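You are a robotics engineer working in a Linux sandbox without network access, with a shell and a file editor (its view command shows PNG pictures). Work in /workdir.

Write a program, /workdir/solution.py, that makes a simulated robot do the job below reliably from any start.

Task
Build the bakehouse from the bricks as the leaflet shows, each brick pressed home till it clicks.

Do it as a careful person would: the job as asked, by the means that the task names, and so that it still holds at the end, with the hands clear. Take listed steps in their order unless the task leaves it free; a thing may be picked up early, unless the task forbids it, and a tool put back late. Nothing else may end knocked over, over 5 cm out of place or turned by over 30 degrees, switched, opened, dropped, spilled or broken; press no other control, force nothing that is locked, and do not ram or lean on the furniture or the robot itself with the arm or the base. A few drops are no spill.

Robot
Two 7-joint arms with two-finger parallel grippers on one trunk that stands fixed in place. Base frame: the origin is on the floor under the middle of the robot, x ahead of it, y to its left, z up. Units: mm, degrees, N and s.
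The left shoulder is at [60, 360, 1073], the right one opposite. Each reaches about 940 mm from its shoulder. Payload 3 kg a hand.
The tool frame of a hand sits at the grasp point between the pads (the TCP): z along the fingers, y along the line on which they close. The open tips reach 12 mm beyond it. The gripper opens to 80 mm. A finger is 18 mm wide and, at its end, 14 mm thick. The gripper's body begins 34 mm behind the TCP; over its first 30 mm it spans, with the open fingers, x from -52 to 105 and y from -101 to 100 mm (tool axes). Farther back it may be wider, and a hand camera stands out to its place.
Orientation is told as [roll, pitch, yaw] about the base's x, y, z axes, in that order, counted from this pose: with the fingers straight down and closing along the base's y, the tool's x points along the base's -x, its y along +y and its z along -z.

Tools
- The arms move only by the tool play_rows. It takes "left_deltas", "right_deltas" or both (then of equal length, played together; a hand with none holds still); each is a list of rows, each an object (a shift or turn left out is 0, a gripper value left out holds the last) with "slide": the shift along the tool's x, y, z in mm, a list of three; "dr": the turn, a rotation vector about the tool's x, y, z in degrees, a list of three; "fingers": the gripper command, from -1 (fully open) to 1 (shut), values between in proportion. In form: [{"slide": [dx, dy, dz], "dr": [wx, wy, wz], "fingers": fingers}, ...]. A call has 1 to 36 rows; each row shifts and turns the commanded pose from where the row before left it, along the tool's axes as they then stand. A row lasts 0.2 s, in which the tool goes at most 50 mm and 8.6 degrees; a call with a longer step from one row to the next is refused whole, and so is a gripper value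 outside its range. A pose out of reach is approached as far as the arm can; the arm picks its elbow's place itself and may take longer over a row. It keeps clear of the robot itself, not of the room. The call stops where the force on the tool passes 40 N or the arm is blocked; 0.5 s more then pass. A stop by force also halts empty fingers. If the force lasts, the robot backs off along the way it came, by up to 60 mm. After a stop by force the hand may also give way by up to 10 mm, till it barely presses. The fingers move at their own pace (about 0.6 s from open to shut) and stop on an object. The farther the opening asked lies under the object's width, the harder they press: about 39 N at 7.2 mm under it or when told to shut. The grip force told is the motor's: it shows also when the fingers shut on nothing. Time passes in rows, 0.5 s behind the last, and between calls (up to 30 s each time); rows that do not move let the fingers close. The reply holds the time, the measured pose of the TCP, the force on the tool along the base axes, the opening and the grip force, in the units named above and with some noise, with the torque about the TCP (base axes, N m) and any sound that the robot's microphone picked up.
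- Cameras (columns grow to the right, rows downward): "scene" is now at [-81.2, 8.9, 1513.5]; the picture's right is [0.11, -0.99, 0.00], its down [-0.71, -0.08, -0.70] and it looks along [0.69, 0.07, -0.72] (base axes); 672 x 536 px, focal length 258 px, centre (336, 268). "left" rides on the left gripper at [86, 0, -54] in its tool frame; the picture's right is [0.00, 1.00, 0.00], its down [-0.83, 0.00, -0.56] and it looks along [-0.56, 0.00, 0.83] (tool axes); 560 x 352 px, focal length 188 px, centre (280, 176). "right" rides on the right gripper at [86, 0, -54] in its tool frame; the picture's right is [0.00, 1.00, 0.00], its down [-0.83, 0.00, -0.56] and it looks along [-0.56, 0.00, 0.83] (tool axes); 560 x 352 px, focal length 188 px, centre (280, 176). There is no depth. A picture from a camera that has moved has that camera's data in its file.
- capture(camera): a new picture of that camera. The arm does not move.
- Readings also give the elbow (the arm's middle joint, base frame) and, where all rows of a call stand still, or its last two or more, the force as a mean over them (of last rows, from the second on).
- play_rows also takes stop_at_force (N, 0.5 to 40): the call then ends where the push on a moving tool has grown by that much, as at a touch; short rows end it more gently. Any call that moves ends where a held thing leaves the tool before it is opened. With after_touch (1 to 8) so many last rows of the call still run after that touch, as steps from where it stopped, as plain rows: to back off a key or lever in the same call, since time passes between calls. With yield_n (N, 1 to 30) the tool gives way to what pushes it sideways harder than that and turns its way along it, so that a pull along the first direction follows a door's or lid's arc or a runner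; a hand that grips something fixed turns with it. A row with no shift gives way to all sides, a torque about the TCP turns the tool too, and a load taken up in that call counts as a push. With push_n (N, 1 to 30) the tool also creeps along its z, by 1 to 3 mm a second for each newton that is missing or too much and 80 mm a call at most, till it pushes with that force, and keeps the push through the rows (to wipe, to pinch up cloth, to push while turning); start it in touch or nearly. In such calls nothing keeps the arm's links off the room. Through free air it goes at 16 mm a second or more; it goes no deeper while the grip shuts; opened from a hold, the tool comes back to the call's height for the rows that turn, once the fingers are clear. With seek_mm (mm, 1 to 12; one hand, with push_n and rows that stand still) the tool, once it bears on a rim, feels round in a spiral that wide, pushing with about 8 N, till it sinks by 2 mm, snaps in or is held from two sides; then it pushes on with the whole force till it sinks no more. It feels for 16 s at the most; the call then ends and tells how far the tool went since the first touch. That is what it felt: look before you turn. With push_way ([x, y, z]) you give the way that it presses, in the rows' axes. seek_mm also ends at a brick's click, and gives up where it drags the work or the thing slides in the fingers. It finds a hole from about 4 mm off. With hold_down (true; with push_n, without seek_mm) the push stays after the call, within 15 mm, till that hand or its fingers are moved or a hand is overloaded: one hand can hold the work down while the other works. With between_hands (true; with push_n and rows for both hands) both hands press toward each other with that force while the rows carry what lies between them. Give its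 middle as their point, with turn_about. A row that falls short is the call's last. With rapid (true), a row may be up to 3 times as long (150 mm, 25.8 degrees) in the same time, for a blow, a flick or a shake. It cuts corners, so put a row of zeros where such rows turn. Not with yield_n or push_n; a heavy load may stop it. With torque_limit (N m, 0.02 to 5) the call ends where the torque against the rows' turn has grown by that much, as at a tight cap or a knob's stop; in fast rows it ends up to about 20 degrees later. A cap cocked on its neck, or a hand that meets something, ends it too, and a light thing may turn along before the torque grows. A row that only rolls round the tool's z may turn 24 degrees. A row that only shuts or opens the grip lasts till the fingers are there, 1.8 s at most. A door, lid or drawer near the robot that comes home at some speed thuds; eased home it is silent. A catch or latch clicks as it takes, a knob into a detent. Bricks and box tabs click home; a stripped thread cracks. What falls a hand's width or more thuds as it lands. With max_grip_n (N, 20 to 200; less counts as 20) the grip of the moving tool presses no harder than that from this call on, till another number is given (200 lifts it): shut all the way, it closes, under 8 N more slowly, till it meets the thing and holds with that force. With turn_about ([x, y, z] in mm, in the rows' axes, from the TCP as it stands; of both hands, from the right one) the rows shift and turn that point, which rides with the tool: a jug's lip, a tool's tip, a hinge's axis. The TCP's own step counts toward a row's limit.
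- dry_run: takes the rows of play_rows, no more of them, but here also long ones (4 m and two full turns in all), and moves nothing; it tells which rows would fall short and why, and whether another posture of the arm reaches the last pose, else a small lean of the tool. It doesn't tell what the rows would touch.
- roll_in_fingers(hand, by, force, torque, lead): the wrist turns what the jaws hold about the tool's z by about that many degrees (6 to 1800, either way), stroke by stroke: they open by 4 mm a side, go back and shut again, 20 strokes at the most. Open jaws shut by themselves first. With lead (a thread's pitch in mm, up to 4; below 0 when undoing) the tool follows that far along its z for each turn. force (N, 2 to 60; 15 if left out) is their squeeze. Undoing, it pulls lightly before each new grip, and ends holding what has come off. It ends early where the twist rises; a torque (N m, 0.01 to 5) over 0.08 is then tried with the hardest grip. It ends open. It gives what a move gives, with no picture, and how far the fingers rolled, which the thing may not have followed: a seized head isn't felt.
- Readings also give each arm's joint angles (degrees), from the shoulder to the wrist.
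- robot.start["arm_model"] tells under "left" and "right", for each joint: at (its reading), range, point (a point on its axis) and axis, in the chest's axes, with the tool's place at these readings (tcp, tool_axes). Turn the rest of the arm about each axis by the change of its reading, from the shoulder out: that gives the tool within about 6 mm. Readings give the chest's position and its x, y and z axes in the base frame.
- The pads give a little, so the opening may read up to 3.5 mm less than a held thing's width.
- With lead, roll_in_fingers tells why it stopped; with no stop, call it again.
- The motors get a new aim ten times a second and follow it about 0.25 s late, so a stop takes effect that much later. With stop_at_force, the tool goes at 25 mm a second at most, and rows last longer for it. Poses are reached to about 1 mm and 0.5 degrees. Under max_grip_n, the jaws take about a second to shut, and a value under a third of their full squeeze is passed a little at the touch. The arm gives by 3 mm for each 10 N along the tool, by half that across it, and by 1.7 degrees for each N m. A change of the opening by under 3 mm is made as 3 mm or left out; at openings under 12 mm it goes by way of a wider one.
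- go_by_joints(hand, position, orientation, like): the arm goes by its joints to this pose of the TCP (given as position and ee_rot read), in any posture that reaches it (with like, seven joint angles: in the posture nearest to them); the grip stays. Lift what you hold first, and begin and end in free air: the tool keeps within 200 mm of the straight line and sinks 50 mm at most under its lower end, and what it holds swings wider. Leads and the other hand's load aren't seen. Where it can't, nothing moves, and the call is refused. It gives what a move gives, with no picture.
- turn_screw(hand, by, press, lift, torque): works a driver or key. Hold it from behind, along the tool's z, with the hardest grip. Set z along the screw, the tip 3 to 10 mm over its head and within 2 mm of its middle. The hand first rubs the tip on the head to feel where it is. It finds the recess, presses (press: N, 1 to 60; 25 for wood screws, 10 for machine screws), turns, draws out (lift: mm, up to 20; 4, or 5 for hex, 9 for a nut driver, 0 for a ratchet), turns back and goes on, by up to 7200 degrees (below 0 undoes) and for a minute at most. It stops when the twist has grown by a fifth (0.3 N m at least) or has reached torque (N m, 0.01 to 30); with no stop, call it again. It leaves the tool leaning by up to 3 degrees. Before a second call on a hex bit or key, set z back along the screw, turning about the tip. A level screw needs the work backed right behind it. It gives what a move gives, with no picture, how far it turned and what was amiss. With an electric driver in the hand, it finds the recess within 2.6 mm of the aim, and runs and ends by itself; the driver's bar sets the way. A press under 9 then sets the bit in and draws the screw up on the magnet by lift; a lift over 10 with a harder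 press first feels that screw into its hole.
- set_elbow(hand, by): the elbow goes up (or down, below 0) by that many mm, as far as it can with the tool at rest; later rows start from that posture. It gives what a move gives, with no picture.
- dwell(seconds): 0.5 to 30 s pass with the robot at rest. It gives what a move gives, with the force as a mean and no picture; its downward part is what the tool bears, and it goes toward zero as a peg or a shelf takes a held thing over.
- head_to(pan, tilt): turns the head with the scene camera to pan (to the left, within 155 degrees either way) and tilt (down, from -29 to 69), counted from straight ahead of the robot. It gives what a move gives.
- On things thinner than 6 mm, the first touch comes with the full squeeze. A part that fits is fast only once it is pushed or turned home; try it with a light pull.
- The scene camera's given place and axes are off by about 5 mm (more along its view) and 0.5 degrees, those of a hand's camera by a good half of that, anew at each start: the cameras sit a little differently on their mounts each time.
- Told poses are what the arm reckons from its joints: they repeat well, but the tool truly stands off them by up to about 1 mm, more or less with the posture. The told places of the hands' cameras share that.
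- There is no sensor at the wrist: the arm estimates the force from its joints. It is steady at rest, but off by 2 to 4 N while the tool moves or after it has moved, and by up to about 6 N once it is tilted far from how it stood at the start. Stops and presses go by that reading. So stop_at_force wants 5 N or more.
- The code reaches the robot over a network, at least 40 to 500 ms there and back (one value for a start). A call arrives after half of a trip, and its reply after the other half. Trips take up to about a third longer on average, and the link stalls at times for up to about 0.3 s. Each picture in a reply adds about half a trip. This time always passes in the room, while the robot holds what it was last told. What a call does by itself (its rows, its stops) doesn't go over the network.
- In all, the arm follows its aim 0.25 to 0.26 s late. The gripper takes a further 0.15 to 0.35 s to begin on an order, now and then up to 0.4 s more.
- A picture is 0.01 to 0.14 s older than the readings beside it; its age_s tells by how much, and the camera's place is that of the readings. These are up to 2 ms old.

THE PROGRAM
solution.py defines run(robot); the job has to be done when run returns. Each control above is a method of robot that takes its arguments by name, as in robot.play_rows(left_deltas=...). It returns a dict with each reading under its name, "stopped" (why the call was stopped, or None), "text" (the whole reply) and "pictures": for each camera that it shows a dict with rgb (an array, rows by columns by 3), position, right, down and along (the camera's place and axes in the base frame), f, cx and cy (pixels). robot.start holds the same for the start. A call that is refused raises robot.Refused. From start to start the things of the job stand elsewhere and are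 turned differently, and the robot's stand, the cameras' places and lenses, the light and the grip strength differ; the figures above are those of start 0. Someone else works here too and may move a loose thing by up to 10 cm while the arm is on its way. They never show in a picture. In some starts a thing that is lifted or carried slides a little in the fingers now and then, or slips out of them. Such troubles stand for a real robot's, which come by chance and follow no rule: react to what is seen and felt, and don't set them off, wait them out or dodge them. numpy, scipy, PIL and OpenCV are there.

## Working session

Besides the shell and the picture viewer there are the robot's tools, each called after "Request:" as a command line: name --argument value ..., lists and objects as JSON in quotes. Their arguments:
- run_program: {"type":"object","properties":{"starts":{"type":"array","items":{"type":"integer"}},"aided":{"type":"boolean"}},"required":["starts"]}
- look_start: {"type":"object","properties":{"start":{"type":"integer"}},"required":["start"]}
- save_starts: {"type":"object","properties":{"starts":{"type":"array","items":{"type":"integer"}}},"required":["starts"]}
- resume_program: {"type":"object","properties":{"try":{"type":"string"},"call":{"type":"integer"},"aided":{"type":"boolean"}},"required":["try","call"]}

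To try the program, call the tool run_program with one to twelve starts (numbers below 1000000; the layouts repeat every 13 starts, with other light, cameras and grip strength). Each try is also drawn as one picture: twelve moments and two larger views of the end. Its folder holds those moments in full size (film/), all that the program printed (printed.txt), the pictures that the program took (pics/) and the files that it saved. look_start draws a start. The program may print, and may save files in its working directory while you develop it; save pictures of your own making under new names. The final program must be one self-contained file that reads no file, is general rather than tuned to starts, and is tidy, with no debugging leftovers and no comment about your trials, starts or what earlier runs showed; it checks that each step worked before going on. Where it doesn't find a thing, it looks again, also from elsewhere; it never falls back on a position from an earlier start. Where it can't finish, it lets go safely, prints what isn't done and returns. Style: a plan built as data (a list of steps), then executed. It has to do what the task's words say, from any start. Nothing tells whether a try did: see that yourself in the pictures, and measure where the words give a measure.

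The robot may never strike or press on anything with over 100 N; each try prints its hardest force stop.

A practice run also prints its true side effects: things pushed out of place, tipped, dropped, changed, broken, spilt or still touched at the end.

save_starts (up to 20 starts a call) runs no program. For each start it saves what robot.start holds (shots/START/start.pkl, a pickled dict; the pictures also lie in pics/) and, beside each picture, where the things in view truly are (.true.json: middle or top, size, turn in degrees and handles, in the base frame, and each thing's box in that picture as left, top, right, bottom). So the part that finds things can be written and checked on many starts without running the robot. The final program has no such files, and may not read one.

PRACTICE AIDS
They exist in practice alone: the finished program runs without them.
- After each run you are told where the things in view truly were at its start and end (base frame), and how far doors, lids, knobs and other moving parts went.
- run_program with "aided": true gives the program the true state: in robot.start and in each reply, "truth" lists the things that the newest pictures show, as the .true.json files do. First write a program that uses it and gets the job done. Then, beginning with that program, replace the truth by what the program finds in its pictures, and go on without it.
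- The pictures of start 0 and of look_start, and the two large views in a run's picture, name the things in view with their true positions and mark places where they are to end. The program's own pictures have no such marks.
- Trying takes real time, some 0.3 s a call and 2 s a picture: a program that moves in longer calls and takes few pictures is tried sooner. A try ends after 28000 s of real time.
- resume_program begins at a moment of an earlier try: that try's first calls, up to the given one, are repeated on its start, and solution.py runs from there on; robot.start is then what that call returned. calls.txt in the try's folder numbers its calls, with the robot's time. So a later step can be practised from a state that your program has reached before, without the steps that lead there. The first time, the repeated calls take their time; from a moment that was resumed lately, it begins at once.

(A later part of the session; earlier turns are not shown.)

```bash
cd /workdir; sed -n 420,560p src/f_builder.py
```

```text
                    self.survey(arm)
                raise Trouble(f"there is no way to get at the {step.kind.name}")
            if any(move.arm is look.arm and move.item is look.item and norm(six(inv(look.hand) @ move.hand)) < 25
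                   for look in looks[-1:]):
                self.planner.tried.append(move.hand)
                return self.perform(move)
            width = move.width if isinstance(move, Drag) else opening(move.item.kind)
            self.inspect(move.arm, move.item, move.hand, width)
            looks.append(move)
        self.planner.tried += [look.hand for look in looks]
        raise Trouble(f"the looks at the {step.kind.name} don't agree")

    def build(self, step):
        if self.stray:
            self.retrieve()
        for _ in range(30):
            if any(done is step for done in self.planner.built):
                self.planner.tried.clear()
                return self.firm_up()
            self.advance(step)
        raise Trouble(f"the {step.kind.name} gets no nearer to its place")

    # Getting out of trouble

    def search(self, views):
        """Takes whatever may be the stray off the map, and sets up a search for it in some views."""
        kind, others = self.stray
        self.table.items = [item for item in self.planner.loose
                            if item in others or item.wanted and item.kind.colour != kind.colour]
        parts = [(item.kind, item.pose) for item in self.planner.loose]
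        return Search(views, kind, parts + self.planner.house(self.planner.base.pose, self.planner.built))

    def look_round(self, place):
        """The stray's pose, from close looks at a place from all round; None if it isn't there."""
        arm, views = min(self.arms, key=lambda arm: abs(norm((place - arm.shoulder)[:2]) - 620)), []
        for tool in arm.stations(place - (0, 0, 12)):
            self.travel(arm, arm.drawn_in(tool), SHUT)
            views.append(arm.look())
        search = self.search(views)
        places = search.trace(place + np.mgrid[-45:46:3, -45:46:3, -21:22:3].reshape(3, -1).T)
        return next((at for place in places if (at := search.fit(place)) is not None), None)

    def stand_up(self, item, at):
        """Takes a fallen part to a free spot and turns it toward upright; returns where it then is."""
        rescue = self.planner.rescue(item.kind, at)
        if not rescue:
            raise Trouble(f"the {item.kind.name} lies where no grip gets at it")
        _, arm, hand, width, held = rescue
        self.planner.tried.append(hand)
        self.travel(arm, shifted(hand, (0, 0, 40)), width)
        arm.feel(hand)
        arm.set_fingers(SHUT)
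        held = shifted(held, (inv(arm.tool) @ hand)[:3, 3])
        arm.load = Load(item, item.kind, held, held)
        arm.rise(40)
        goal = self.planner.shelf_for(arm, item)
        self.put_down(arm, goal)
        return carry(goal, item.kind.middle)

    def is_seated(self, kind, at):
        """Whether a stray sits in its own place on the house, and is or can be pressed home there."""
        step = self.planner.remaining[0]
        seats = [self.planner.base.pose @ seat for seat in kind.stances(step.at) if kind is step.kind]
        return (any(norm(six(inv(seat) @ at)) < 12 for seat in seats)
                and abs(self.make_fast(step, np.inf, len(self.planner.built))) < HOME)

    def retrieve(self):
        """Finds the stray, however it lies, and sees to it that it stands upright on the table."""
        kind = self.stray.kind
        self.find_base(self.nearest_arm(self.planner.base.pose[:3, 3]))
        places = self.search([view for arm in self.arms for view in self.survey(arm)]).trace(self.planner.haunts())
        for _ in range(5):
            at = next((at for place in places if (at := self.look_round(place)) is not None), None)
            if at is None or self.is_seated(kind, at):
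                break
            item = Item(Sighting(kind, level(at, self.table.height), 1.0, 150, None, False))
            if at[2, 2] > 0.99 and at[2, 3] < self.table.height + 4:
                self.table.items.append(item)
                break
            print(f"Standing the fallen {kind.name} up.")
            places = [self.stand_up(item, at)]
        self.stray = None

    def free_hand(self, arm):
        """Lifts a hand clear, looks at what is under it, and puts away what it still holds."""
        if not arm.load and arm.width > 5:
            arm.set_fingers(SHUT if arm.reply[arm.side + "_finger_force"] > 15 else arm.width, squeeze=20)
            arm.set_fingers(min(arm.width + 8, OPEN))
        arm.rise(40)
        if arm.twisted:
            self.park(arm)
        elif self.planner.base:
            self.note(self.look_down(arm, arm.aim[:2, 3]), arm)
        if arm.load:
            self.put_down(arm, self.planner.shelf_for(arm, arm.load.item))

    def recover(self):
        for arm, _ in product(self.arms, range(3)):
            try:
                if arm.load or arm.aim[2, 3] < self.table.height + 165:
                    self.free_hand(arm)
            except Trouble as trouble:
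                print(f"While recovering: {trouble}.")

    def withdraw(self, arm):
        """Leaves a hand empty and clear. What it still holds is lowered until it rests on something."""
        if arm.load:
            arm.feel(at_height(arm.aim, self.table.height + TIP))
            self.let_go(arm)
        self.park(arm)

    def persist(self, action, *arguments):
        """Does something, starting over after each trouble; tells whether it got done."""
        for _ in range(TRIES):
            try:
                action(*arguments)
                return True
            except Trouble as trouble:
                print(f"Trying again, since {trouble}.")
                self.recover()
        return False


def run(robot):
    builder = Builder(robot)
    if builder.persist(builder.get_bearings):
        for step in PLAN:
            if not builder.persist(builder.build, step):
                break
    for arm in builder.arms:
        builder.persist(builder.withdraw, arm)
    for step in builder.planner.remaining:
        print(f"Not done: step {step.number}, the {step.kind.name}.")
    if builder.clicks < len(builder.planner.built):
        print(f"Not sure: {len(builder.planner.built) - builder.clicks} of the parts weren't heard to click.")
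```

```bash
cd /workdir; cat src/e_planner.py
```

```text
# ------------------------------------------------------------------------------------------
# Deciding what to do next

Grip = namedtuple("Grip", "hand tilt cost")
Pick = namedtuple("Pick", "cost arm start grip")
Carry = namedtuple("Carry", "arm item hand start goal step")
Drag = namedtuple("Drag", "arm item hand width shift")
Rescue = namedtuple("Rescue", "cost arm hand width held")
FINGER_ROOM, MOAT, EASY_REACH = 4.5, 22.0, 10.0
TIP_GAP = {ORANGE: 2.7, BEAM: 1.0, ROOF: 3.0, YELLOW: 3.0}


def opening(kind):
    return 2 * (kind.half[1] + FINGER_ROOM)


def tip_drop(tilt):
    """How far the lowest edge of tilted finger tips lies under the TCP."""
    return TIP * np.cos(np.radians(tilt)) + 9 * abs(np.sin(np.radians(tilt)))


@lru_cache(None)
def grips_of(kind):
    """Hand poses in a part's frame. The fingers close across its width, their tips above the studs it will sit on."""
    grips = []
    itself = Obstacles([(kind, np.eye(4))])
    slope = kind.form == "slope"
    offsets = (0,) if kind is ROUND else (0, -24, 24) if kind.half[0] > 40 else (0, -4, 4)
    for turn, tilt, offset in product((0, 180) if slope else (0,), (0, 15, -15, 25, 35, 45), offsets):
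        gap = min(TIP_GAP.get(kind, 6.5), 3 if tilt > 15 else np.inf)
        hand = hand_pose((offset - 4 * (kind is ROOF), 0, gap + tip_drop(tilt)), turn, tilt)
        if itself.gap(hand, np.array(HAND_BODY)) > 1.5:
            grips.append(Grip(hand, tilt, abs(tilt) / 10 + (tilt < 0) + abs(offset) / 6))
    return grips


LEANING_HANDS = np.array([hand_pose((0, 0, 0), 0, tilt) for tilt in range(-35, 51)])
LOWEST_POINTS = np.array([carry(hand, hand_pieces(SHUT))[..., 2].min() for hand in LEANING_HANDS])


def set_down(kind, held):
    """The most nearly upright pose at the origin in which a hand can set a held part on a top without touching that."""
    parts = LEANING_HANDS @ held
    feet = (parts[:, 2, :3] @ kind.shell.T).min(1) + parts[:, 2, 3]
    best = np.argmax(parts[:, 2, 2] - np.maximum(feet - 1 - LOWEST_POINTS, 0))
    foot = np.r_[carry(parts[best], kind.middle)[:2], feet[best]]
    return flat(0, 0, 0, -yaw_of(parts[best])) @ shifted(parts[best], -foot)


def backed_off(hand):
    """The pose from which the hand takes its last look at what it will grip."""
    return hand @ pose((0, 0, -55))


class Planner:
    """Knows the table and the house so far, and picks the next carry or drag."""

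    def __init__(self, arms, table):
        self.arms, self.table = arms, table
        self.base = None
        self.built = []
        self.tried = []  # the hand poses that a move was begun with in this step

    @property
    def remaining(self):
        return PLAN[len(self.built):]

    @property
    def loose(self):
        return [item for item in self.table.items if item is not self.base]

    def house(self, base, steps):
        return [(step.kind, base @ step.at) for step in steps]

    def obstacles(self, without=None, base=None, steps=None):
        things = [(item.kind, item.pose) for item in self.loose if item is not without] + self.table.backdrop()
        if self.base and without is not self.base:
            base = self.base.pose if base is None else base
            things += [(BASE, base)] + self.house(base, self.built if steps is None else steps)
        return Obstacles(things)

    def identify(self):
        """Shares the parts that are still to come out among the loose items, as best fits their looks."""
        items, kinds = self.loose, [step.kind for step in self.remaining] + [BASE] * (self.base is None)
        beliefs = np.reshape([item.belief(kind) for item in items for kind in kinds], (len(items), len(kinds)))
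        matches = dict(zip(*linear_sum_assignment(beliefs, maximize=True)))
        for i, item in enumerate(items):
            item.wanted = i in matches and beliefs[i, matches[i]] > 0.1
            item.kind = kinds[matches[i]] if item.wanted else max(item.votes, key=item.votes.get)

    def items_of(self, kind):
        """The items taken for a kind, the nearest to the plate first."""
        items = [item for item in self.loose if item.wanted and item.kind is kind]
        return sorted(items, key=lambda item: norm((item.pose - self.base.pose)[:2, 3])) if self.base else items

    def step_for(self, item):
        return next((step for step in self.remaining if item.wanted and step.kind is item.kind), None)

    @staticmethod
    @lru_cache(None)
    def fittings(index):
        """For each grip that clears the house at a step: its cost, and the part's and the hand's pose on the plate."""
        step = PLAN[index]
        house = Obstacles((earlier.kind, earlier.at) for earlier in PLAN[:index]
                          if earlier.at[2, 3] + earlier.kind.height > step.at[2, 3] + 1)
        pieces = hand_pieces(opening(step.kind))
        result = {}
        for grip in grips_of(step.kind):
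            if abs(grip.tilt) <= (0 if step.kind in (BEAM, ROOF) else 15) and abs(grip.hand[0, 3]) < 10:
                for at in step.kind.stances(step.at):
                    gap = house.gap(at @ grip.hand, pieces)
                    if gap > 2.5:
                        result.setdefault(id(grip), []).append((8 / gap, at, at @ grip.hand))
        return result

    def staleness(self, hand):
        """The cost of trying again what has led nowhere before."""
        return 2 * sum(norm(six(inv(tried) @ hand)) < 12 for tried in self.tried)

    def picks(self, kind, at, obstacles):
        """The ways in which a part that lies at a pose can be gripped, the best first."""
        picks, pieces = [], hand_pieces(opening(kind))
        for start, grip in product(kind.stances(at), grips_of(kind)):
            hand = start @ grip.hand
            arms = [arm for arm in self.arms if arm.reaches(hand) and arm.reaches(backed_off(hand))]
            gap = obstacles.gap(hand, pieces) if arms else 0
            for arm in arms if gap > 1 else ():
                stay = min(norm(six(inv(arm.aim) @ backed_off(hand))) / 100, 0.8)
                strain = max(0, 1.5 - arm.spare_reach(hand) / 20) + (arm.roll(hand) / arm.ROLL_RANGE) ** 6
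                picks.append(Pick(grip.cost + 5 / gap + stay + 0.5 * strain + self.staleness(hand), arm, start, grip))
        return sorted(picks, key=lambda pick: pick.cost)

    def direct(self, item, at, step, base, steps):
        """The carry from a pose straight to a step's place, if there is one."""
        fittings = self.fittings(next(i for i, other in enumerate(PLAN) if other is step))
        best = (np.inf, None)
        for pick in self.picks(step.kind, at, self.obstacles(item, base, steps)):
            for cost, goal, hand in fittings.get(id(pick.grip), ()):
                hand = base @ hand
                if pick.cost + cost < best[0] and pick.arm.reaches(hand, spare=EASY_REACH):
                    cost += pick.cost + (pick.arm.roll(hand) / pick.arm.ROLL_RANGE) ** 4
                    if cost < best[0]:
                        best = (cost, Carry(pick.arm, item, pick.start @ pick.grip.hand, pick.start, goal, step))
        return best[1]

    def placers(self, index, base, shifts=0, spare=0):
        """For each arm, whether it reaches a step's place."""
        hands = [hand for options in self.fittings(index).values() for _, _, hand in options]
        return np.array([np.any([arm.reaches(base @ hand, shifts, EASY_REACH + spare) for hand in hands], 0)
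                         for arm in self.arms])

    def in_the_way(self, item, shift):
        """The other things that lie on an item's way, or too near where it ends."""
        goal = item.footprint + shift[:2]
        way = hull(np.r_[item.footprint, goal])
        return [other for other in self.loose if other is not item and (
            distance_between(other.footprint, goal) < MOAT - 8 * (not shift.any())
            or shift.any() and distance_between(other.footprint, way) < 8)]

    def on_the_top(self, outline, shifts):
        """For each shift, whether an outline lies well within the table top."""
        inside = cv2.distanceTransform(self.table.known_top(), cv2.DIST_L2, 3) * self.table.CELL
        cells = np.clip(self.table.cells(outline + shifts[:, None, :2]), 0, np.subtract(self.table.SHAPE, 1))
        return inside[cells[..., 1], cells[..., 0]].min(1) > 20

    def site_shift(self):
        """Where to the base plate is best slid so that the arms can build on it with the fewest extra moves."""
        shifts = np.array([(x, y, 0) for x in range(-300, 101, 20) for y in range(-400, 401, 20)], float)
        moved = shifts.any(1)
        cost = moved + norm(shifts, axis=1) / 300
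        cost[moved & ~self.on_the_top(self.base.footprint, shifts)] = np.inf
        taken = []
        for index in range(len(self.built), len(PLAN)):
            can = self.placers(index, self.base.pose, shifts, 14 * moved)
            item = next((item for item in self.items_of(PLAN[index].kind) if item not in taken), None)
            taken.append(item)
            far = np.array([norm(item.pose[:2, 3] - arm.shoulder[:2]) if item else 0 for arm in self.arms])
            extra = (far > 770) * (1.0 if far.min() < 770 else 0.5 * (far > far.min()))
            cost += np.where(can, extra[:, None], np.inf).min(0)
        best = (np.inf, None)
        for i in np.argsort(cost):
            if cost[i] >= best[0]:
                break
            total = cost[i] + len(self.in_the_way(self.base, shifts[i]))
            if total < best[0]:
                best = (total, shifts[i])
        return best[1]

    def spots(self, item, site):
        """Free poses on the table for a part, the nearest first; they keep clear of the plate and its way."""
        others = [other.footprint for other in self.loose if other is not item]
        plate = footprint(BASE, site)
        zones = [(outline, 26) for outline in others] + [(plate, 50), (hull(np.r_[plate, self.base.footprint]), 24)]
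        free = self.table.known_top()
        for outline, _ in zones:
            cv2.fillConvexPoly(free, self.table.cells(outline), 0)
        room = cv2.distanceTransform(free, cv2.DIST_L2, 3)[::3, ::3] * self.table.CELL
        rows, columns = np.nonzero(room > 22 + min(item.kind.half))
        places = self.table.CORNER + 3 * self.table.CELL * np.c_[columns, rows]
        cost = norm(places - item.pose[:2, 3], axis=1) - 2 * np.minimum(room[rows, columns], 35 + max(item.kind.half))
        nearest = np.min([norm(places - arm.shoulder[:2], axis=1) for arm in self.arms], 0)
        for i in np.argsort(cost):
            for turn in (0, 30, -30, 60, -60, 90, -90, 135, -135, 180) if 480 < nearest[i] < 745 else ():
                at = flat(*places[i], self.table.height, yaw_of(item.pose) + turn)
                outline = footprint(item.kind, at)
                if ((turn or norm(places[i] - item.pose[:2, 3]) > 15)
                        and all(distance_between(outline, zone) > margin for zone, margin in zones)):
                    yield at

    def set_aside(self, item, site, picks=None, avoid=None):
        """A carry to a free spot: one from which the part can be built in later, if there is any."""
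        step, obstacles = self.step_for(item), self.obstacles(item)
        picks = self.picks(item.kind, item.pose, obstacles) if picks is None else picks
        if not picks:
            return None
        index = next((i for i, other in enumerate(PLAN) if other is step), None)
        placers = [arm for arm, can in zip(self.arms, self.placers(index, site)) if can] if step else self.arms
        pieces, fallback, tries = hand_pieces(opening(item.kind)), None, 0
        for at in self.spots(item, site):
            near = any(norm(at[:2, 3] - arm.shoulder[:2]) < 755 for arm in placers)
            if fallback and not near or avoid is not None and distance_between(footprint(item.kind, at), avoid) < 24:
                continue
            for pick in picks[:12]:
                goal = at @ inv(item.pose) @ pick.start
                hand = goal @ pick.grip.hand
                if pick.arm.reaches(hand, spare=EASY_REACH) and obstacles.gap(hand, pieces) > 5:
                    move = Carry(pick.arm, item, pick.start @ pick.grip.hand, pick.start, goal, None)
                    if step is None or near and self.direct(item, at, step, site, PLAN[:index]):
                        return move
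                    fallback, tries = fallback or move, tries + near
                    break
            if tries > 150:
                break
        return fallback

    def shelf_for(self, arm, item):
        """A free pose on the table for the part that an arm holds. One that won't stand yet is laid
        with its studs toward the arm, which can then turn it further."""
        obstacles, pieces = self.obstacles(), hand_pieces(arm.width + 2 * FINGER_ROOM)
        rest = set_down(item.kind, arm.load.at)
        for spot in self.spots(item, self.base.pose):
            at = spot @ rest
            hand, inward = at @ inv(arm.load.at), (arm.shoulder - spot[:3, 3])[:2]
            if ((at[2, 2] > 0.9 or at[:2, 2] @ inward >= 0) and arm.reaches(hand, spare=EASY_REACH)
                    and obstacles.gap(hand, pieces) > 5):
                return at
        raise Trouble(f"there is no free spot for the {item.kind.name}")

    def haunts(self):
        """Points all over the table and the house at which a fallen part may lie."""
        rows, columns = np.nonzero(cv2.erode(self.table.known_top(), disc(5)))
        places = self.table.CORNER + self.table.CELL * np.c_[columns, rows]
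        over_house = norm(places - self.base.pose[:2, 3], axis=1) < norm(BASE.half)
        return np.concatenate([np.insert(places[over_house | (z < 36)], 2, self.table.height + z, axis=1)
                               for z in range(6, 132, 6)])

    def rescue(self, kind, at):
        """How to grip a fallen part so that it can be turned most nearly upright.
        Fingers that can't get in squarely come askew, and turn the part as they shut."""
        obstacles, options, middle = self.obstacles(), [], carry(at, kind.middle)
        for turn, skew in product(range(0, 360, min(kind.period, 90)), (0, 20, -20, 40, -40)):
            across = (at @ flat(0, 0, 0, turn + 90))[:3, 0]
            yaw = np.degrees(np.arctan2(-across[0], across[1]))
            spread = (carry(at, kind.shell) - middle) @ flat(0, 0, 0, yaw + skew)[:3, 1]
            width = 2 * (abs(spread).max() + FINGER_ROOM)
            if abs(across[2]) > 0.45 or width > OPEN:
                continue
            pieces = hand_pieces(width)
            for tilt in (-30, -25, -15, 0, 15, 30, 40, 45, 50):
                for lift in range(0, 11, 2):
                    hand, square = (hand_pose(middle + (0, 0, lift), way, tilt) @ pose((0, 0, -3.75))
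                                    for way in (yaw + skew, yaw))
                    held = inv(square) @ at
                    if (carry(hand, pieces)[..., 2].min() > self.table.height + 0.5
                            and carry(held, kind.shell)[:, 2].min() > -31 and obstacles.gap(hand, pieces) > 0.5):
                        lean = np.degrees(np.arccos(min(set_down(kind, held)[2, 2], 1)))
                        cost = lean + abs(tilt) / 10 + lift / 2 + 10 * abs(across[2]) + abs(skew) / 2
                        options += [Rescue(cost + max(0, 3 - arm.spare_reach(hand) / 20) + 5 * self.staleness(hand),
                                           arm, hand, width, held)
                                    for arm in self.arms if arm.reaches(hand, np.array([(0, 0, 0), (0, 0, 40)])).all()]
                        break
        return min(options, key=lambda option: option.cost, default=None)

    def pressing(self, step):
        """An arm and a pose on the plate that put shut fingers on a part's studs, unless these are covered."""
        kind, options = step.kind, []
        top = carry(step.at, (10.5 - kind.half[0] if kind.form == "slope" else 0, 0, kind.height + STUD_HEIGHT))
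        higher = Obstacles((other.kind, other.at) for other in self.built
                           if other.at[2, 3] + other.kind.height > top[2])
        for arm, tilt, yaw in product(self.arms, (0, 15, 25, 35), (0, 180, 90, 270)):
            local = hand_pose(top + (0, 0, tip_drop(tilt)), yaw, tilt)
            hand = self.base.pose @ local
            if (higher.gap(local, hand_pieces(SHUT)) > 0.5 and arm.reaches(hand, spare=EASY_REACH / 2)
                    and arm.reaches(backed_off(hand))):
                away = min(norm(six(inv(arm.aim) @ hand)) / 100, 2)
                options.append((tilt / 10 + (yaw % 180 > 0) + away, arm, local))
        return min(options, key=lambda option: option[0])[1:] if options else None

    def drag(self, item, shift):
        """A way to slide an item by pressing the finger tips on it."""
        if item is self.base:
            width, points = 56, [(u, v) for u in (0, -40, 40) for v in (0, -28, 28)]
            things = self.house(item.pose, self.built)
        else:
            width, points = SHUT, [(10.5 - item.kind.half[0] if item.kind.form == "slope" else 0, 0)]
            things = []
            lever = carry(inv(item.pose), carry(item.pose, (*points[0], 0)) + 11 * shift / norm(shift))
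            if (abs(lever[:2]) > item.kind.half).any():
                return None
        pieces, others, own = hand_pieces(width), self.obstacles(item), Obstacles(things)
        best = (np.inf, None)
        for arm, point, tilt, yaw in product(self.arms, points, (0, 15, 25, 35, 45, 50), range(0, 360, 15)):
            place = carry(item.pose, (*point, item.kind.height + STUD_HEIGHT + tip_drop(tilt)))
            hand = hand_pose(place, yaw_of(item.pose) + yaw, tilt)
            tips = carry(inv(item.pose) @ hand, [(0, side * (width / 2 + 7), 0) for side in (-1, 1)])
            cost = (tilt / 15 + norm(point) / 30 + (arm.roll(hand) / arm.ROLL_RANGE) ** 4
                    + max(0, 1.5 - arm.spare_reach(hand) / 10)
                    + min(norm(six(inv(arm.aim) @ backed_off(hand))) / 100, 0.8) + self.staleness(hand))
            if (cost < best[0] and (item is not self.base or (abs(tips[:, :2]) < np.subtract(BASE.half, 6)).all())
                    and arm.reaches(hand, np.array([0 * shift, shift])).all() and arm.reaches(backed_off(hand))
                    and own.gap(hand, pieces) > 4
                    and all(others.gap(shifted(hand, s * shift), pieces) > 2 for s in np.linspace(0, 1, 9))):
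                best = (cost, Drag(arm, item, hand, width, shift))
        return best[1]

    def slide_free(self, item, site):
        """Slides a part that no grip gets at to where one does, or first clears its way."""
        options, plate = [], self.base.footprint
        fixed = Obstacles(self.table.backdrop() + [(BASE, self.base.pose)] + self.house(self.base.pose, PLAN))
        for angle, length in product(range(0, 360, 15), (40, 60, 80, 110)):
            shift = length * np.array([np.cos(np.radians(angle)), np.sin(np.radians(angle)), 0])
            way = hull(np.r_[item.footprint, item.footprint + shift[:2]])
            if (distance_between(way, plate) > min(10, distance_between(item.footprint, plate) - 1)
                    and self.on_the_top(item.footprint, shift[None])[0]
                    and any(pick.arm.reaches(pick.start @ pick.grip.hand, spare=2 * EASY_REACH)
                            for pick in self.picks(item.kind, shifted(item.pose, shift), fixed))):
                blockers = self.in_the_way(item, shift)
                options.append((len(blockers), length, abs(angle - 180), shift, blockers, way))
        for _, _, _, shift, blockers, way in sorted(options, key=lambda option: option[:3]):
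            move = self.set_aside(blockers[0], site, avoid=way) if blockers else self.drag(item, shift)
            if move:
                return move
        return None

    def move_away(self, item, site):
        """Any move that gets a part toward a better spot: a carry, clearing its neighbours, or a drag."""
        move = self.set_aside(item, site)
        fixed = Obstacles(self.table.backdrop() + [(BASE, self.base.pose)] + self.house(self.base.pose, self.built))
        if move is None and self.picks(item.kind, item.pose, fixed):
            room = footprint(UNKNOWN, item.pose @ np.diag([3.0, 3.0, 1, 1]))
            near = [other for other in self.loose if other is not item and distance_between(other.footprint, room) < 20]
            near.sort(key=lambda other: distance_between(other.footprint, item.footprint))
            move = next(filter(None, (self.set_aside(other, site, avoid=room) for other in near)), None)
        return move or self.slide_free(item, site)

    def gets_harder(self, item):
        """Whether the growing house would hinder a pick: next to it, or so far off that the wrist passes low."""
        if distance_between(item.footprint, self.base.footprint) < 110:
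            if not self.picks(item.kind, item.pose, self.obstacles(item, steps=PLAN[:len(self.built) + 1])):
                return True
        return (min(norm((item.pose[:3, 3] - arm.shoulder)[:2]) for arm in self.arms) > 760
                and all(pick.grip.tilt > 15 for pick in self.picks(item.kind, item.pose, Obstacles([]))))

    def next_move(self, item):
        """The next thing to do toward building an item in as the next step."""
        shift = self.site_shift()
        if shift is None:
            return None
        site = shifted(self.base.pose, shift)
        blockers = self.in_the_way(self.base, shift)
        blockers.sort(key=lambda other: min(norm(other.pose[:3, 3] - arm.aim[:3, 3]) for arm in self.arms))
        move = next(filter(None, (self.move_away(other, site) for other in blockers)), None)
        if move or shift.any():
            return move or self.drag(self.base, shift)
        for other in self.loose:
            if other is not item and other.wanted and self.gets_harder(other):
                move = move or self.move_away(other, site)
        return move or self.direct(item, item.pose, self.remaining[0], site, self.built) or self.move_away(item, site)
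```

```bash
cd /workdir; sed -n 1,330p src/b_vision.py
```

```text
# ------------------------------------------------------------------------------------------
# Pictures

CAMERA_IN_TOOL = pose((86.3, 0, -54.1)) @ pose(turn=(0, 0, 90)) @ pose(turn=(-34.2, 0, 0))
TABLE, GREENISH, NEUTRAL, REDDISH, WARM = range(1, 6)
ON_TABLE = (10, 10, 1, 0, 0, 10)
FINE = 4  # drawings are made this many times finer than the picture


def blur(image, sigma):
    return cv2.GaussianBlur(image, (0, 0), sigma)


def weighted_blur(image, weight, sigma):
    weight = weight.astype(np.float32)
    return blur(image * weight[..., None], sigma) / (blur(weight, sigma)[..., None] + 1e-12)


def disc(radius):
    return cv2.getStructuringElement(cv2.MORPH_ELLIPSE, (2 * int(radius) + 1,) * 2)


def grown(mask, radius):
    return cv2.dilate(np.uint8(mask), disc(radius)) > 0


def opened(mask, radius):
    return cv2.morphologyEx(np.uint8(mask), cv2.MORPH_OPEN, disc(radius)) > 0


def pixels_of(mask):
    return cv2.findNonZero(np.uint8(mask))[:, 0] + 0.5


def finger_pieces(width):
    """Convex pieces that cover both fingers, in the tool frame."""
    pieces = []
    for side in (-1, 1):
        def ys(inner, outer):
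            return side * (width / 2 + inner), side * (width / 2 + outer)
        pieces += [corners((-9.5, 9.5), ys(0, 14.5), (-5.5, 13)),
                   np.r_[corners((-10, 10), ys(8, 15), (-5,)), corners((-12, 12), ys(17, 27), (-22,))],
                   corners((-12, 12), ys(10, 27), (-40, -19))]
    return pieces


class View:
    """A hand camera's picture, with its pixels sorted into colour families."""

    def __init__(self, picture, mount, width):
        self.rgb = picture["rgb"].astype(np.float32)
        self.focal, self.centre = picture["f"], np.array([picture["cx"], picture["cy"]])
        self.size = np.array(self.rgb.shape[1::-1])
        axes = np.stack([picture["right"], picture["down"], picture["along"]], 1)
        self.told = pose(picture["position"], Rotation.from_matrix(axes).as_rotvec(degrees=True))
        self.tool = self.told @ inv(CAMERA_IN_TOOL)
        self.width = width
        self.use_mount(mount)
        self.sort_colours()

    def use_mount(self, mount):
        self.camera = self.told @ mount
        self.eye = self.camera[:3, 3]
        self.from_base = inv(self.camera)
        pieces = finger_pieces(self.width) + [corners((-22, 22), (-105, 105), (-45, -31))]
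        self.hand = self.cover([carry(self.tool, piece) for piece in pieces], 3)

    def project(self, points):
        seen = carry(self.from_base, points)
        return seen[..., :2] / np.maximum(seen[..., 2:], 5) * self.focal + self.centre

    def on_plane(self, pixels, z):
        flat_rays = (np.asarray(pixels, float) - self.centre) / self.focal
        rays = np.concatenate([flat_rays, np.ones_like(flat_rays[..., :1])], -1) @ self.camera[:3, :3].T
        return self.eye + rays * (z - self.eye[2]) / np.minimum(rays[..., 2:], -1e-3)

    def cover(self, pieces, margin=0):
        """The pixels that convex pieces (points in the base frame) cover."""
        mask = np.zeros(self.size[::-1], np.uint8)
        for piece in pieces:
            cv2.fillConvexPoly(mask, np.round((hull(self.project(piece)) - 0.5) * 8).astype(np.int32), 1, shift=3)
        return cv2.dilate(mask, disc(margin)) > 0

    def parts_cover(self, parts, margin=0):
        return self.cover([carry(at, kind.shell) for kind, at in parts], margin)

    @property
    def blind(self):
        """The pixels that tell nothing about the table: the hand, the room and the picture's rim."""
        return self.hand | grown(np.pad(self.over_table[1:-1, 1:-1] == 0, 1, constant_values=True), 1)

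    def sort_colours(self):
        """The purple table top serves as the reference that takes the colour cast out. A blurred
        edge pixel goes to the table or to the part, whichever makes up most of its colour."""
        smooth = blur(self.rgb, 0.6)
        red, green, blue = np.log(smooth + 8).transpose(2, 0, 1)
        purple = ((red + blue) / 2 - green > 0.14) & (blue > green + 0.03) & (red < blue + 0.35) & ~self.hand
        reference = np.median(smooth[purple], 0) if purple.sum() > 500 else (118, 96, 133)
        smooth = smooth / np.float32(reference) * np.float32((120, 90, 150))
        self.logs = np.log(smooth + 8)
        family = self.families(self.logs)
        other = opened(family != TABLE, 1)
        near = grown(other, 3)
        ground = weighted_blur(smooth, ~near + 1e-4 * ~other, 4)
        part = weighted_blur(smooth, other * norm(smooth - ground, axis=-1) ** 2, 1.3)
        share = ((smooth - ground) * (part - ground)).sum(-1) / (norm(part - ground, axis=-1) ** 2 + 1)
        on_top = ~grown(~other, 1) | other & (share > 0.3) | near & (share > 0.5)
        gaps = [cv2.distanceTransform(np.uint8(~opened(family == f, 2 if f == REDDISH else 1)), cv2.DIST_L2, 3)
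                for f in range(GREENISH, WARM + 1)]
        self.family = np.where(on_top, GREENISH + np.argmin(gaps, 0), TABLE).astype(np.uint8)
        bare = opened(~on_top & ~self.hand, 5)
        self.over_table = np.zeros(bare.shape, np.uint8)
        if bare.any():
            cv2.fillConvexPoly(self.over_table, np.int32(hull(pixels_of(bare))), 1)

    def families(self, logs):
        a, b = self.chroma(logs)
        rules = [(logs.max(-1) < 3.6, NEUTRAL),
                 ((logs[..., 2] > 3.9) & (0.45 * a + 0.89 * b > 0.21) & (a < 0.45) & (a > -0.05), TABLE),
                 (a < -0.16, GREENISH),
                 ((np.hypot(a, b) < 0.27) | (b > a), NEUTRAL),
                 (b > -0.45 * a, REDDISH)]
        return np.select(*zip(*rules), WARM)

    @staticmethod
    def chroma(logs):
        return logs[..., 0] - logs[..., 1] - 0.09, logs[..., 2] - logs[..., 1] - 0.13

    def against_table(self, patch):
        """The picture's logarithmic colours, counted from the brightness of the table round a patch."""
        ground = grown(patch, 12) & ~grown(patch, 5) & (self.family == TABLE)
        return self.logs - (np.median(self.logs[ground].mean(1)) if ground.any() else 4.75)

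    def colour_of(self, patch):
        """The name of a patch's colour. Glare pales it, but hardly changes the strength of the hue."""
        cores = (~grown(~patch, 2), ~grown(~patch, 1), patch)
        logs = self.against_table(patch)[next(core for core in cores if core.sum() >= min(12, patch.sum()))]
        a, b = self.chroma(logs)
        saturation = np.hypot(a, b)
        strength = saturation * np.exp(logs.mean(1))
        if np.median(saturation) < 0.145 or np.median(strength) < 0.08:
            return "neutral"
        vivid = saturation >= np.median(saturation)
        hue = np.degrees(np.median(np.arctan2(-b[vivid], a[vivid])))
        if abs(hue) > 105:
            return "green"
        if np.percentile(strength, 85) < 0.44:
            return "brown"
        return "red" if hue < 20 else "orange" if hue < 67 else "yellow"

    def neutral_brick(self, patch, at):
        """Tells white from grey from black by the brick's top, which is lit as the table is."""
        top = self.cover([carry(at, corners((-15, 15), (-15, 15), (BRICK,)))]) & ~grown(~patch, 1)
        light = np.percentile(self.against_table(patch)[top if top.any() else patch].mean(1), 60)
        return WHITE if light > 0.52 - norm(at[:3, 3] - self.eye) / 3000 else GREY if light > -0.15 else BLACK

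    def hole_contrast(self, kind, at):
        """How much darker the picture is where a part has the hollows of its studs than round them."""
        def brightness(radius):
            pixels = self.project(carry(at, kind.holes[:, None] + radius * CIRCLE))
            return cv2.remap(self.logs.max(-1), np.float32(pixels - 0.5), None, cv2.INTER_LINEAR).mean(1)

        return np.median(brightness(3.8) - brightness(1.2))

    def from_above(self, image, z, origin, shape, step):
        """An image laid out on the level z: columns run along x, rows along y."""
        grid = np.array([[step, 0, origin[0]], [0, step, origin[1]], [0, 0, z], [0, 0, 1]])
        lens = np.array([[self.focal, 0, self.centre[0] - 0.5], [0, self.focal, self.centre[1] - 0.5], [0, 0, 1]])
        to_pixels = lens @ self.from_base[:3] @ grid
        laid = cv2.warpPerspective(image.astype(np.float32), to_pixels, shape,
                                   flags=cv2.INTER_LINEAR | cv2.WARP_INVERSE_MAP)
        columns, rows = np.meshgrid(np.arange(shape[0]), np.arange(shape[1]))
        return laid * (to_pixels[2, 0] * columns + to_pixels[2, 1] * rows + to_pixels[2, 2] > 1)


def match_outline(view, kind, patch, hidden, guess, radius, yaw_range):
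    """The place and yaw near a guessed pose at which a part's outline best covers a patch."""
    evidence = np.where(patch, 1, np.where(hidden, 0, np.where(view.family == TABLE, -1, -0.3)))
    z, middle = guess[2, 3] + kind.height / 2, guess[:2, 3]
    step = np.clip(norm(kind.half) / 25, 1, 2)
    count = 0 if kind.form == "round" else int(yaw_range / np.clip(250 / norm(kind.half), 3, 8)) + 1
    centred = shifted(guess, -guess[:3, 3])
    turns = [flat(0, 0, 0, yaw) @ centred for yaw in np.linspace(-yaw_range, yaw_range, 2 * count + 1) * bool(count)]
    outlines = []
    for turn in turns:
        rays = carry(turn, kind.shell) + guess[:3, 3] - view.eye
        outlines.append(hull(view.eye + rays * (z - view.eye[2]) / np.minimum(rays[:, 2:], -1)) - middle)
    inner = int(min(np.abs(np.concatenate(outlines)).max(), 200) / step) + 2
    reach = int(radius / step) + 1
    laid = view.from_above(evidence, z, middle - (inner + reach) * step, (2 * (inner + reach) + 1,) * 2, step)
    best = (-np.inf, guess)
    for turn, outline in zip(turns, outlines):
        stamp = np.zeros((2 * inner + 1,) * 2, np.uint8)
        cv2.fillConvexPoly(stamp, np.round((outline / step + inner) * 8).astype(np.int32), 1, shift=3)
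        scores = cv2.matchTemplate(laid, stamp.astype(np.float32), cv2.TM_CCORR)
        top = scores.max()
        if top > best[0]:
            rows, columns = np.nonzero(scores >= top - 0.002 * abs(top))
            place = middle + (np.array([columns.mean(), rows.mean()]) - reach) * step
            best = (top, shifted(turn, (*place, guess[2, 3])))
    return best[1]


def rim_between(patch, ground):
    """Points along the border between two sets of pixels."""
    rim = [pixels_of(border) + half
           for border, half in (((patch[:, 1:] & ground[:, :-1]) | (patch[:, :-1] & ground[:, 1:]), (0.5, 0)),
                                ((patch[1:] & ground[:-1]) | (patch[:-1] & ground[1:]), (0, 0.5))) if border.any()]
    rim = np.concatenate(rim + [np.zeros((0, 2))])
    return rim[::len(rim) // 250 + 1]


def fit_rims(kind, rims, guess, leeway):
    """Refines a part's pose until its outline runs along the rims, each given with its view."""
    spread = np.diag(leeway)[np.flatnonzero(leeway)]

    def placed(values):
        change = values @ spread
        return guess @ pose(change[:3], change[3:])

    def outside(view, rim, shell):
        pixels = view.project(shell)
        outline = pixels[cv2.convexHull(np.float32(pixels), returnPoints=False)[:, 0]]
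        normals = (np.roll(outline, -1, 0) - outline)[:, ::-1] * (1, -1)
        normals /= norm(normals, axis=1, keepdims=True) + 1e-9
        return (rim @ normals.T - (outline * normals).sum(1)).max(1)

    def errors(values):
        shell = carry(placed(values), kind.shell)
        return np.concatenate([np.arcsinh(outside(view, rim, shell) - 0.7) for view, rim in rims] + [2 * values])

    return placed(least_squares(errors, np.zeros(len(spread)), loss="soft_l1", x_scale=0.1, max_nfev=20, ftol=1e-4).x)


def fit_rim(view, kind, patch, hidden, guess, leeway):
    """Fits a part's outline to the border between a patch and the table."""
    rim = rim_between(patch, (view.family == TABLE) & ~hidden & ~patch)
    return fit_rims(kind, [(view, rim)], guess, leeway) if len(rim) >= 20 else guess


def draw(canvas, solid, placed, focal, centre, first_shade):
    """Paints a solid's shade numbers; placed is its pose in the camera frame."""
    def paint(polygons, shade):
        seen = carry(placed, polygons)
        seen = seen[seen[..., 2].min(1) > 10]
        if len(seen):
            pixels = (seen[..., :2] / seen[..., 2:] * focal + centre) * FINE - 0.5
            cv2.fillPoly(canvas, list(np.round(pixels * 16).astype(np.int32)), int(first_shade + shade), shift=4)

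    eye = inv(placed)[:3, 3]
    for polygons, normal, shade in solid.faces:
        facing = (eye - polygons[:, 0]) @ normal > 0
        if facing.any():
            paint(polygons[facing], shade)
    sight = eye - solid.holes
    slip = sight[:, :2] * HOLE_DEPTH / (np.abs(sight[:, 2:]) + HOLE_DEPTH)
    shows = (norm(slip, axis=1) < 1.9 * HOLE_RADIUS) & (sight[:, 2] > 0)
    if shows.any():
        slip = slip[shows]
        angles = (np.arctan2(slip[:, 1:], slip[:, :1])
                  + np.arccos(norm(slip, axis=1, keepdims=True) / 2 / HOLE_RADIUS) * np.linspace(-1, 1, 7))
        arc = np.stack([np.cos(angles), np.sin(angles)], -1) * HOLE_RADIUS
        floor = np.concatenate([arc, slip[:, None] - arc[:, 1:-1]], 1)
        paint(solid.holes[shows][:, None] + np.pad(floor, ((0, 0), (0, 0), (0, 1))), HOLE_FLOOR)


Fit = namedtuple("Fit", "pose information misfit")


def fit_looks(view, group, guess, leeway, scales, hidden, behind=(), prior=None):
    """Refines the pose of a rigid group of parts until its drawing matches the picture.

    group lists (kind, pose in the group), behind lists (solid, pose in the base frame) in drawing
    order. leeway gives the spread of the six pose values about the prior (0 holds one fixed).
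    The faces' colours are fitted too, and only local contrast counts, so shadows and glare do not.
    """
    leeway = np.array(leeway, float)
    free = np.flatnonzero(leeway)
    prior = guess if prior is None else prior
    points = np.concatenate([carry(at, kind.box) for kind, at in group])
    pixels = view.project(carry(guess, points))
    low = np.clip(pixels.min(0) - 12, 0, view.size - 24).astype(int)
    high = np.clip(pixels.max(0) + 12, low + 24, view.size).astype(int)
    window = np.s_[low[1]:high[1], low[0]:high[0]]
    size = tuple(int(n) for n in high - low)
    usable = ~hidden[window]
    eye = carry(inv(guess), view.eye)
    group = sorted(group, key=lambda part: (round(part[1][2, 3]), -norm(part[1][:3, 3] - eye)))
    backdrop = np.zeros((size[1] * FINE, size[0] * FINE), np.uint8)
    for i, (solid, at) in enumerate(behind):
        draw(backdrop, solid, view.from_base @ at, view.focal, view.centre - low, 1 + i * SHADES)
    own = 1 + len(behind) * SHADES
    mm_per_pixel = norm(eye - points.mean(0)) / view.focal
    nudges = 0.6 * mm_per_pixel * np.r_[np.ones(3), np.full(3, 57.3 / norm(points, axis=1).mean())]

    def drawing(at):
        canvas = backdrop.copy()
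        for i, (kind, local) in enumerate(group):
            draw(canvas, kind, view.from_base @ at @ local, view.focal, view.centre - low, own + i * SHADES)
        return canvas

    def shrunk(image):
        return cv2.resize(image, size, interpolation=cv2.INTER_AREA).astype(np.float32)

    result = Fit(guess, None, 1.0)
    for scale in scales:
        soft = np.hypot(scale, 0.6)
        canvas = drawing(result.pose)
        seen = blur(view.rgb[window], scale)
        near = cv2.dilate(shrunk(cv2.compare(canvas, own, cv2.CMP_GE)), disc(2 * scale + 2)) > 0
        near &= usable
        if near.sum() < 40:
            return Fit(guess, None, 1.0)
        shades = np.flatnonzero(cv2.calcHist([canvas], [0], None, [256], [0, 256]))
        shares = np.stack([blur(shrunk(cv2.compare(canvas, int(s), cv2.CMP_EQ)), soft)[near] / 255 for s in shades], 1)
        kernel = (int(6 * soft + 2) | 1,) * 2
        weight = near.astype(np.float32)[..., None]

        def local_mean(image):
            def spread(values):
                return cv2.blur(cv2.blur(values, kernel), kernel).reshape(values.shape)
            return spread(image * weight) / (spread(weight) + 1e-4)

        for _ in range(2):
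            weighted = shares * weight[near]
            means = weighted.T @ seen[near] / (weighted.sum(0)[:, None] + 1e-6)
            colours = np.linalg.solve(weighted.T @ shares + 0.3 * np.eye(len(shades)),
                                      weighted.T @ seen[near] + 0.3 * means)
            model = np.zeros_like(seen)
            model[near] = shares @ colours
```

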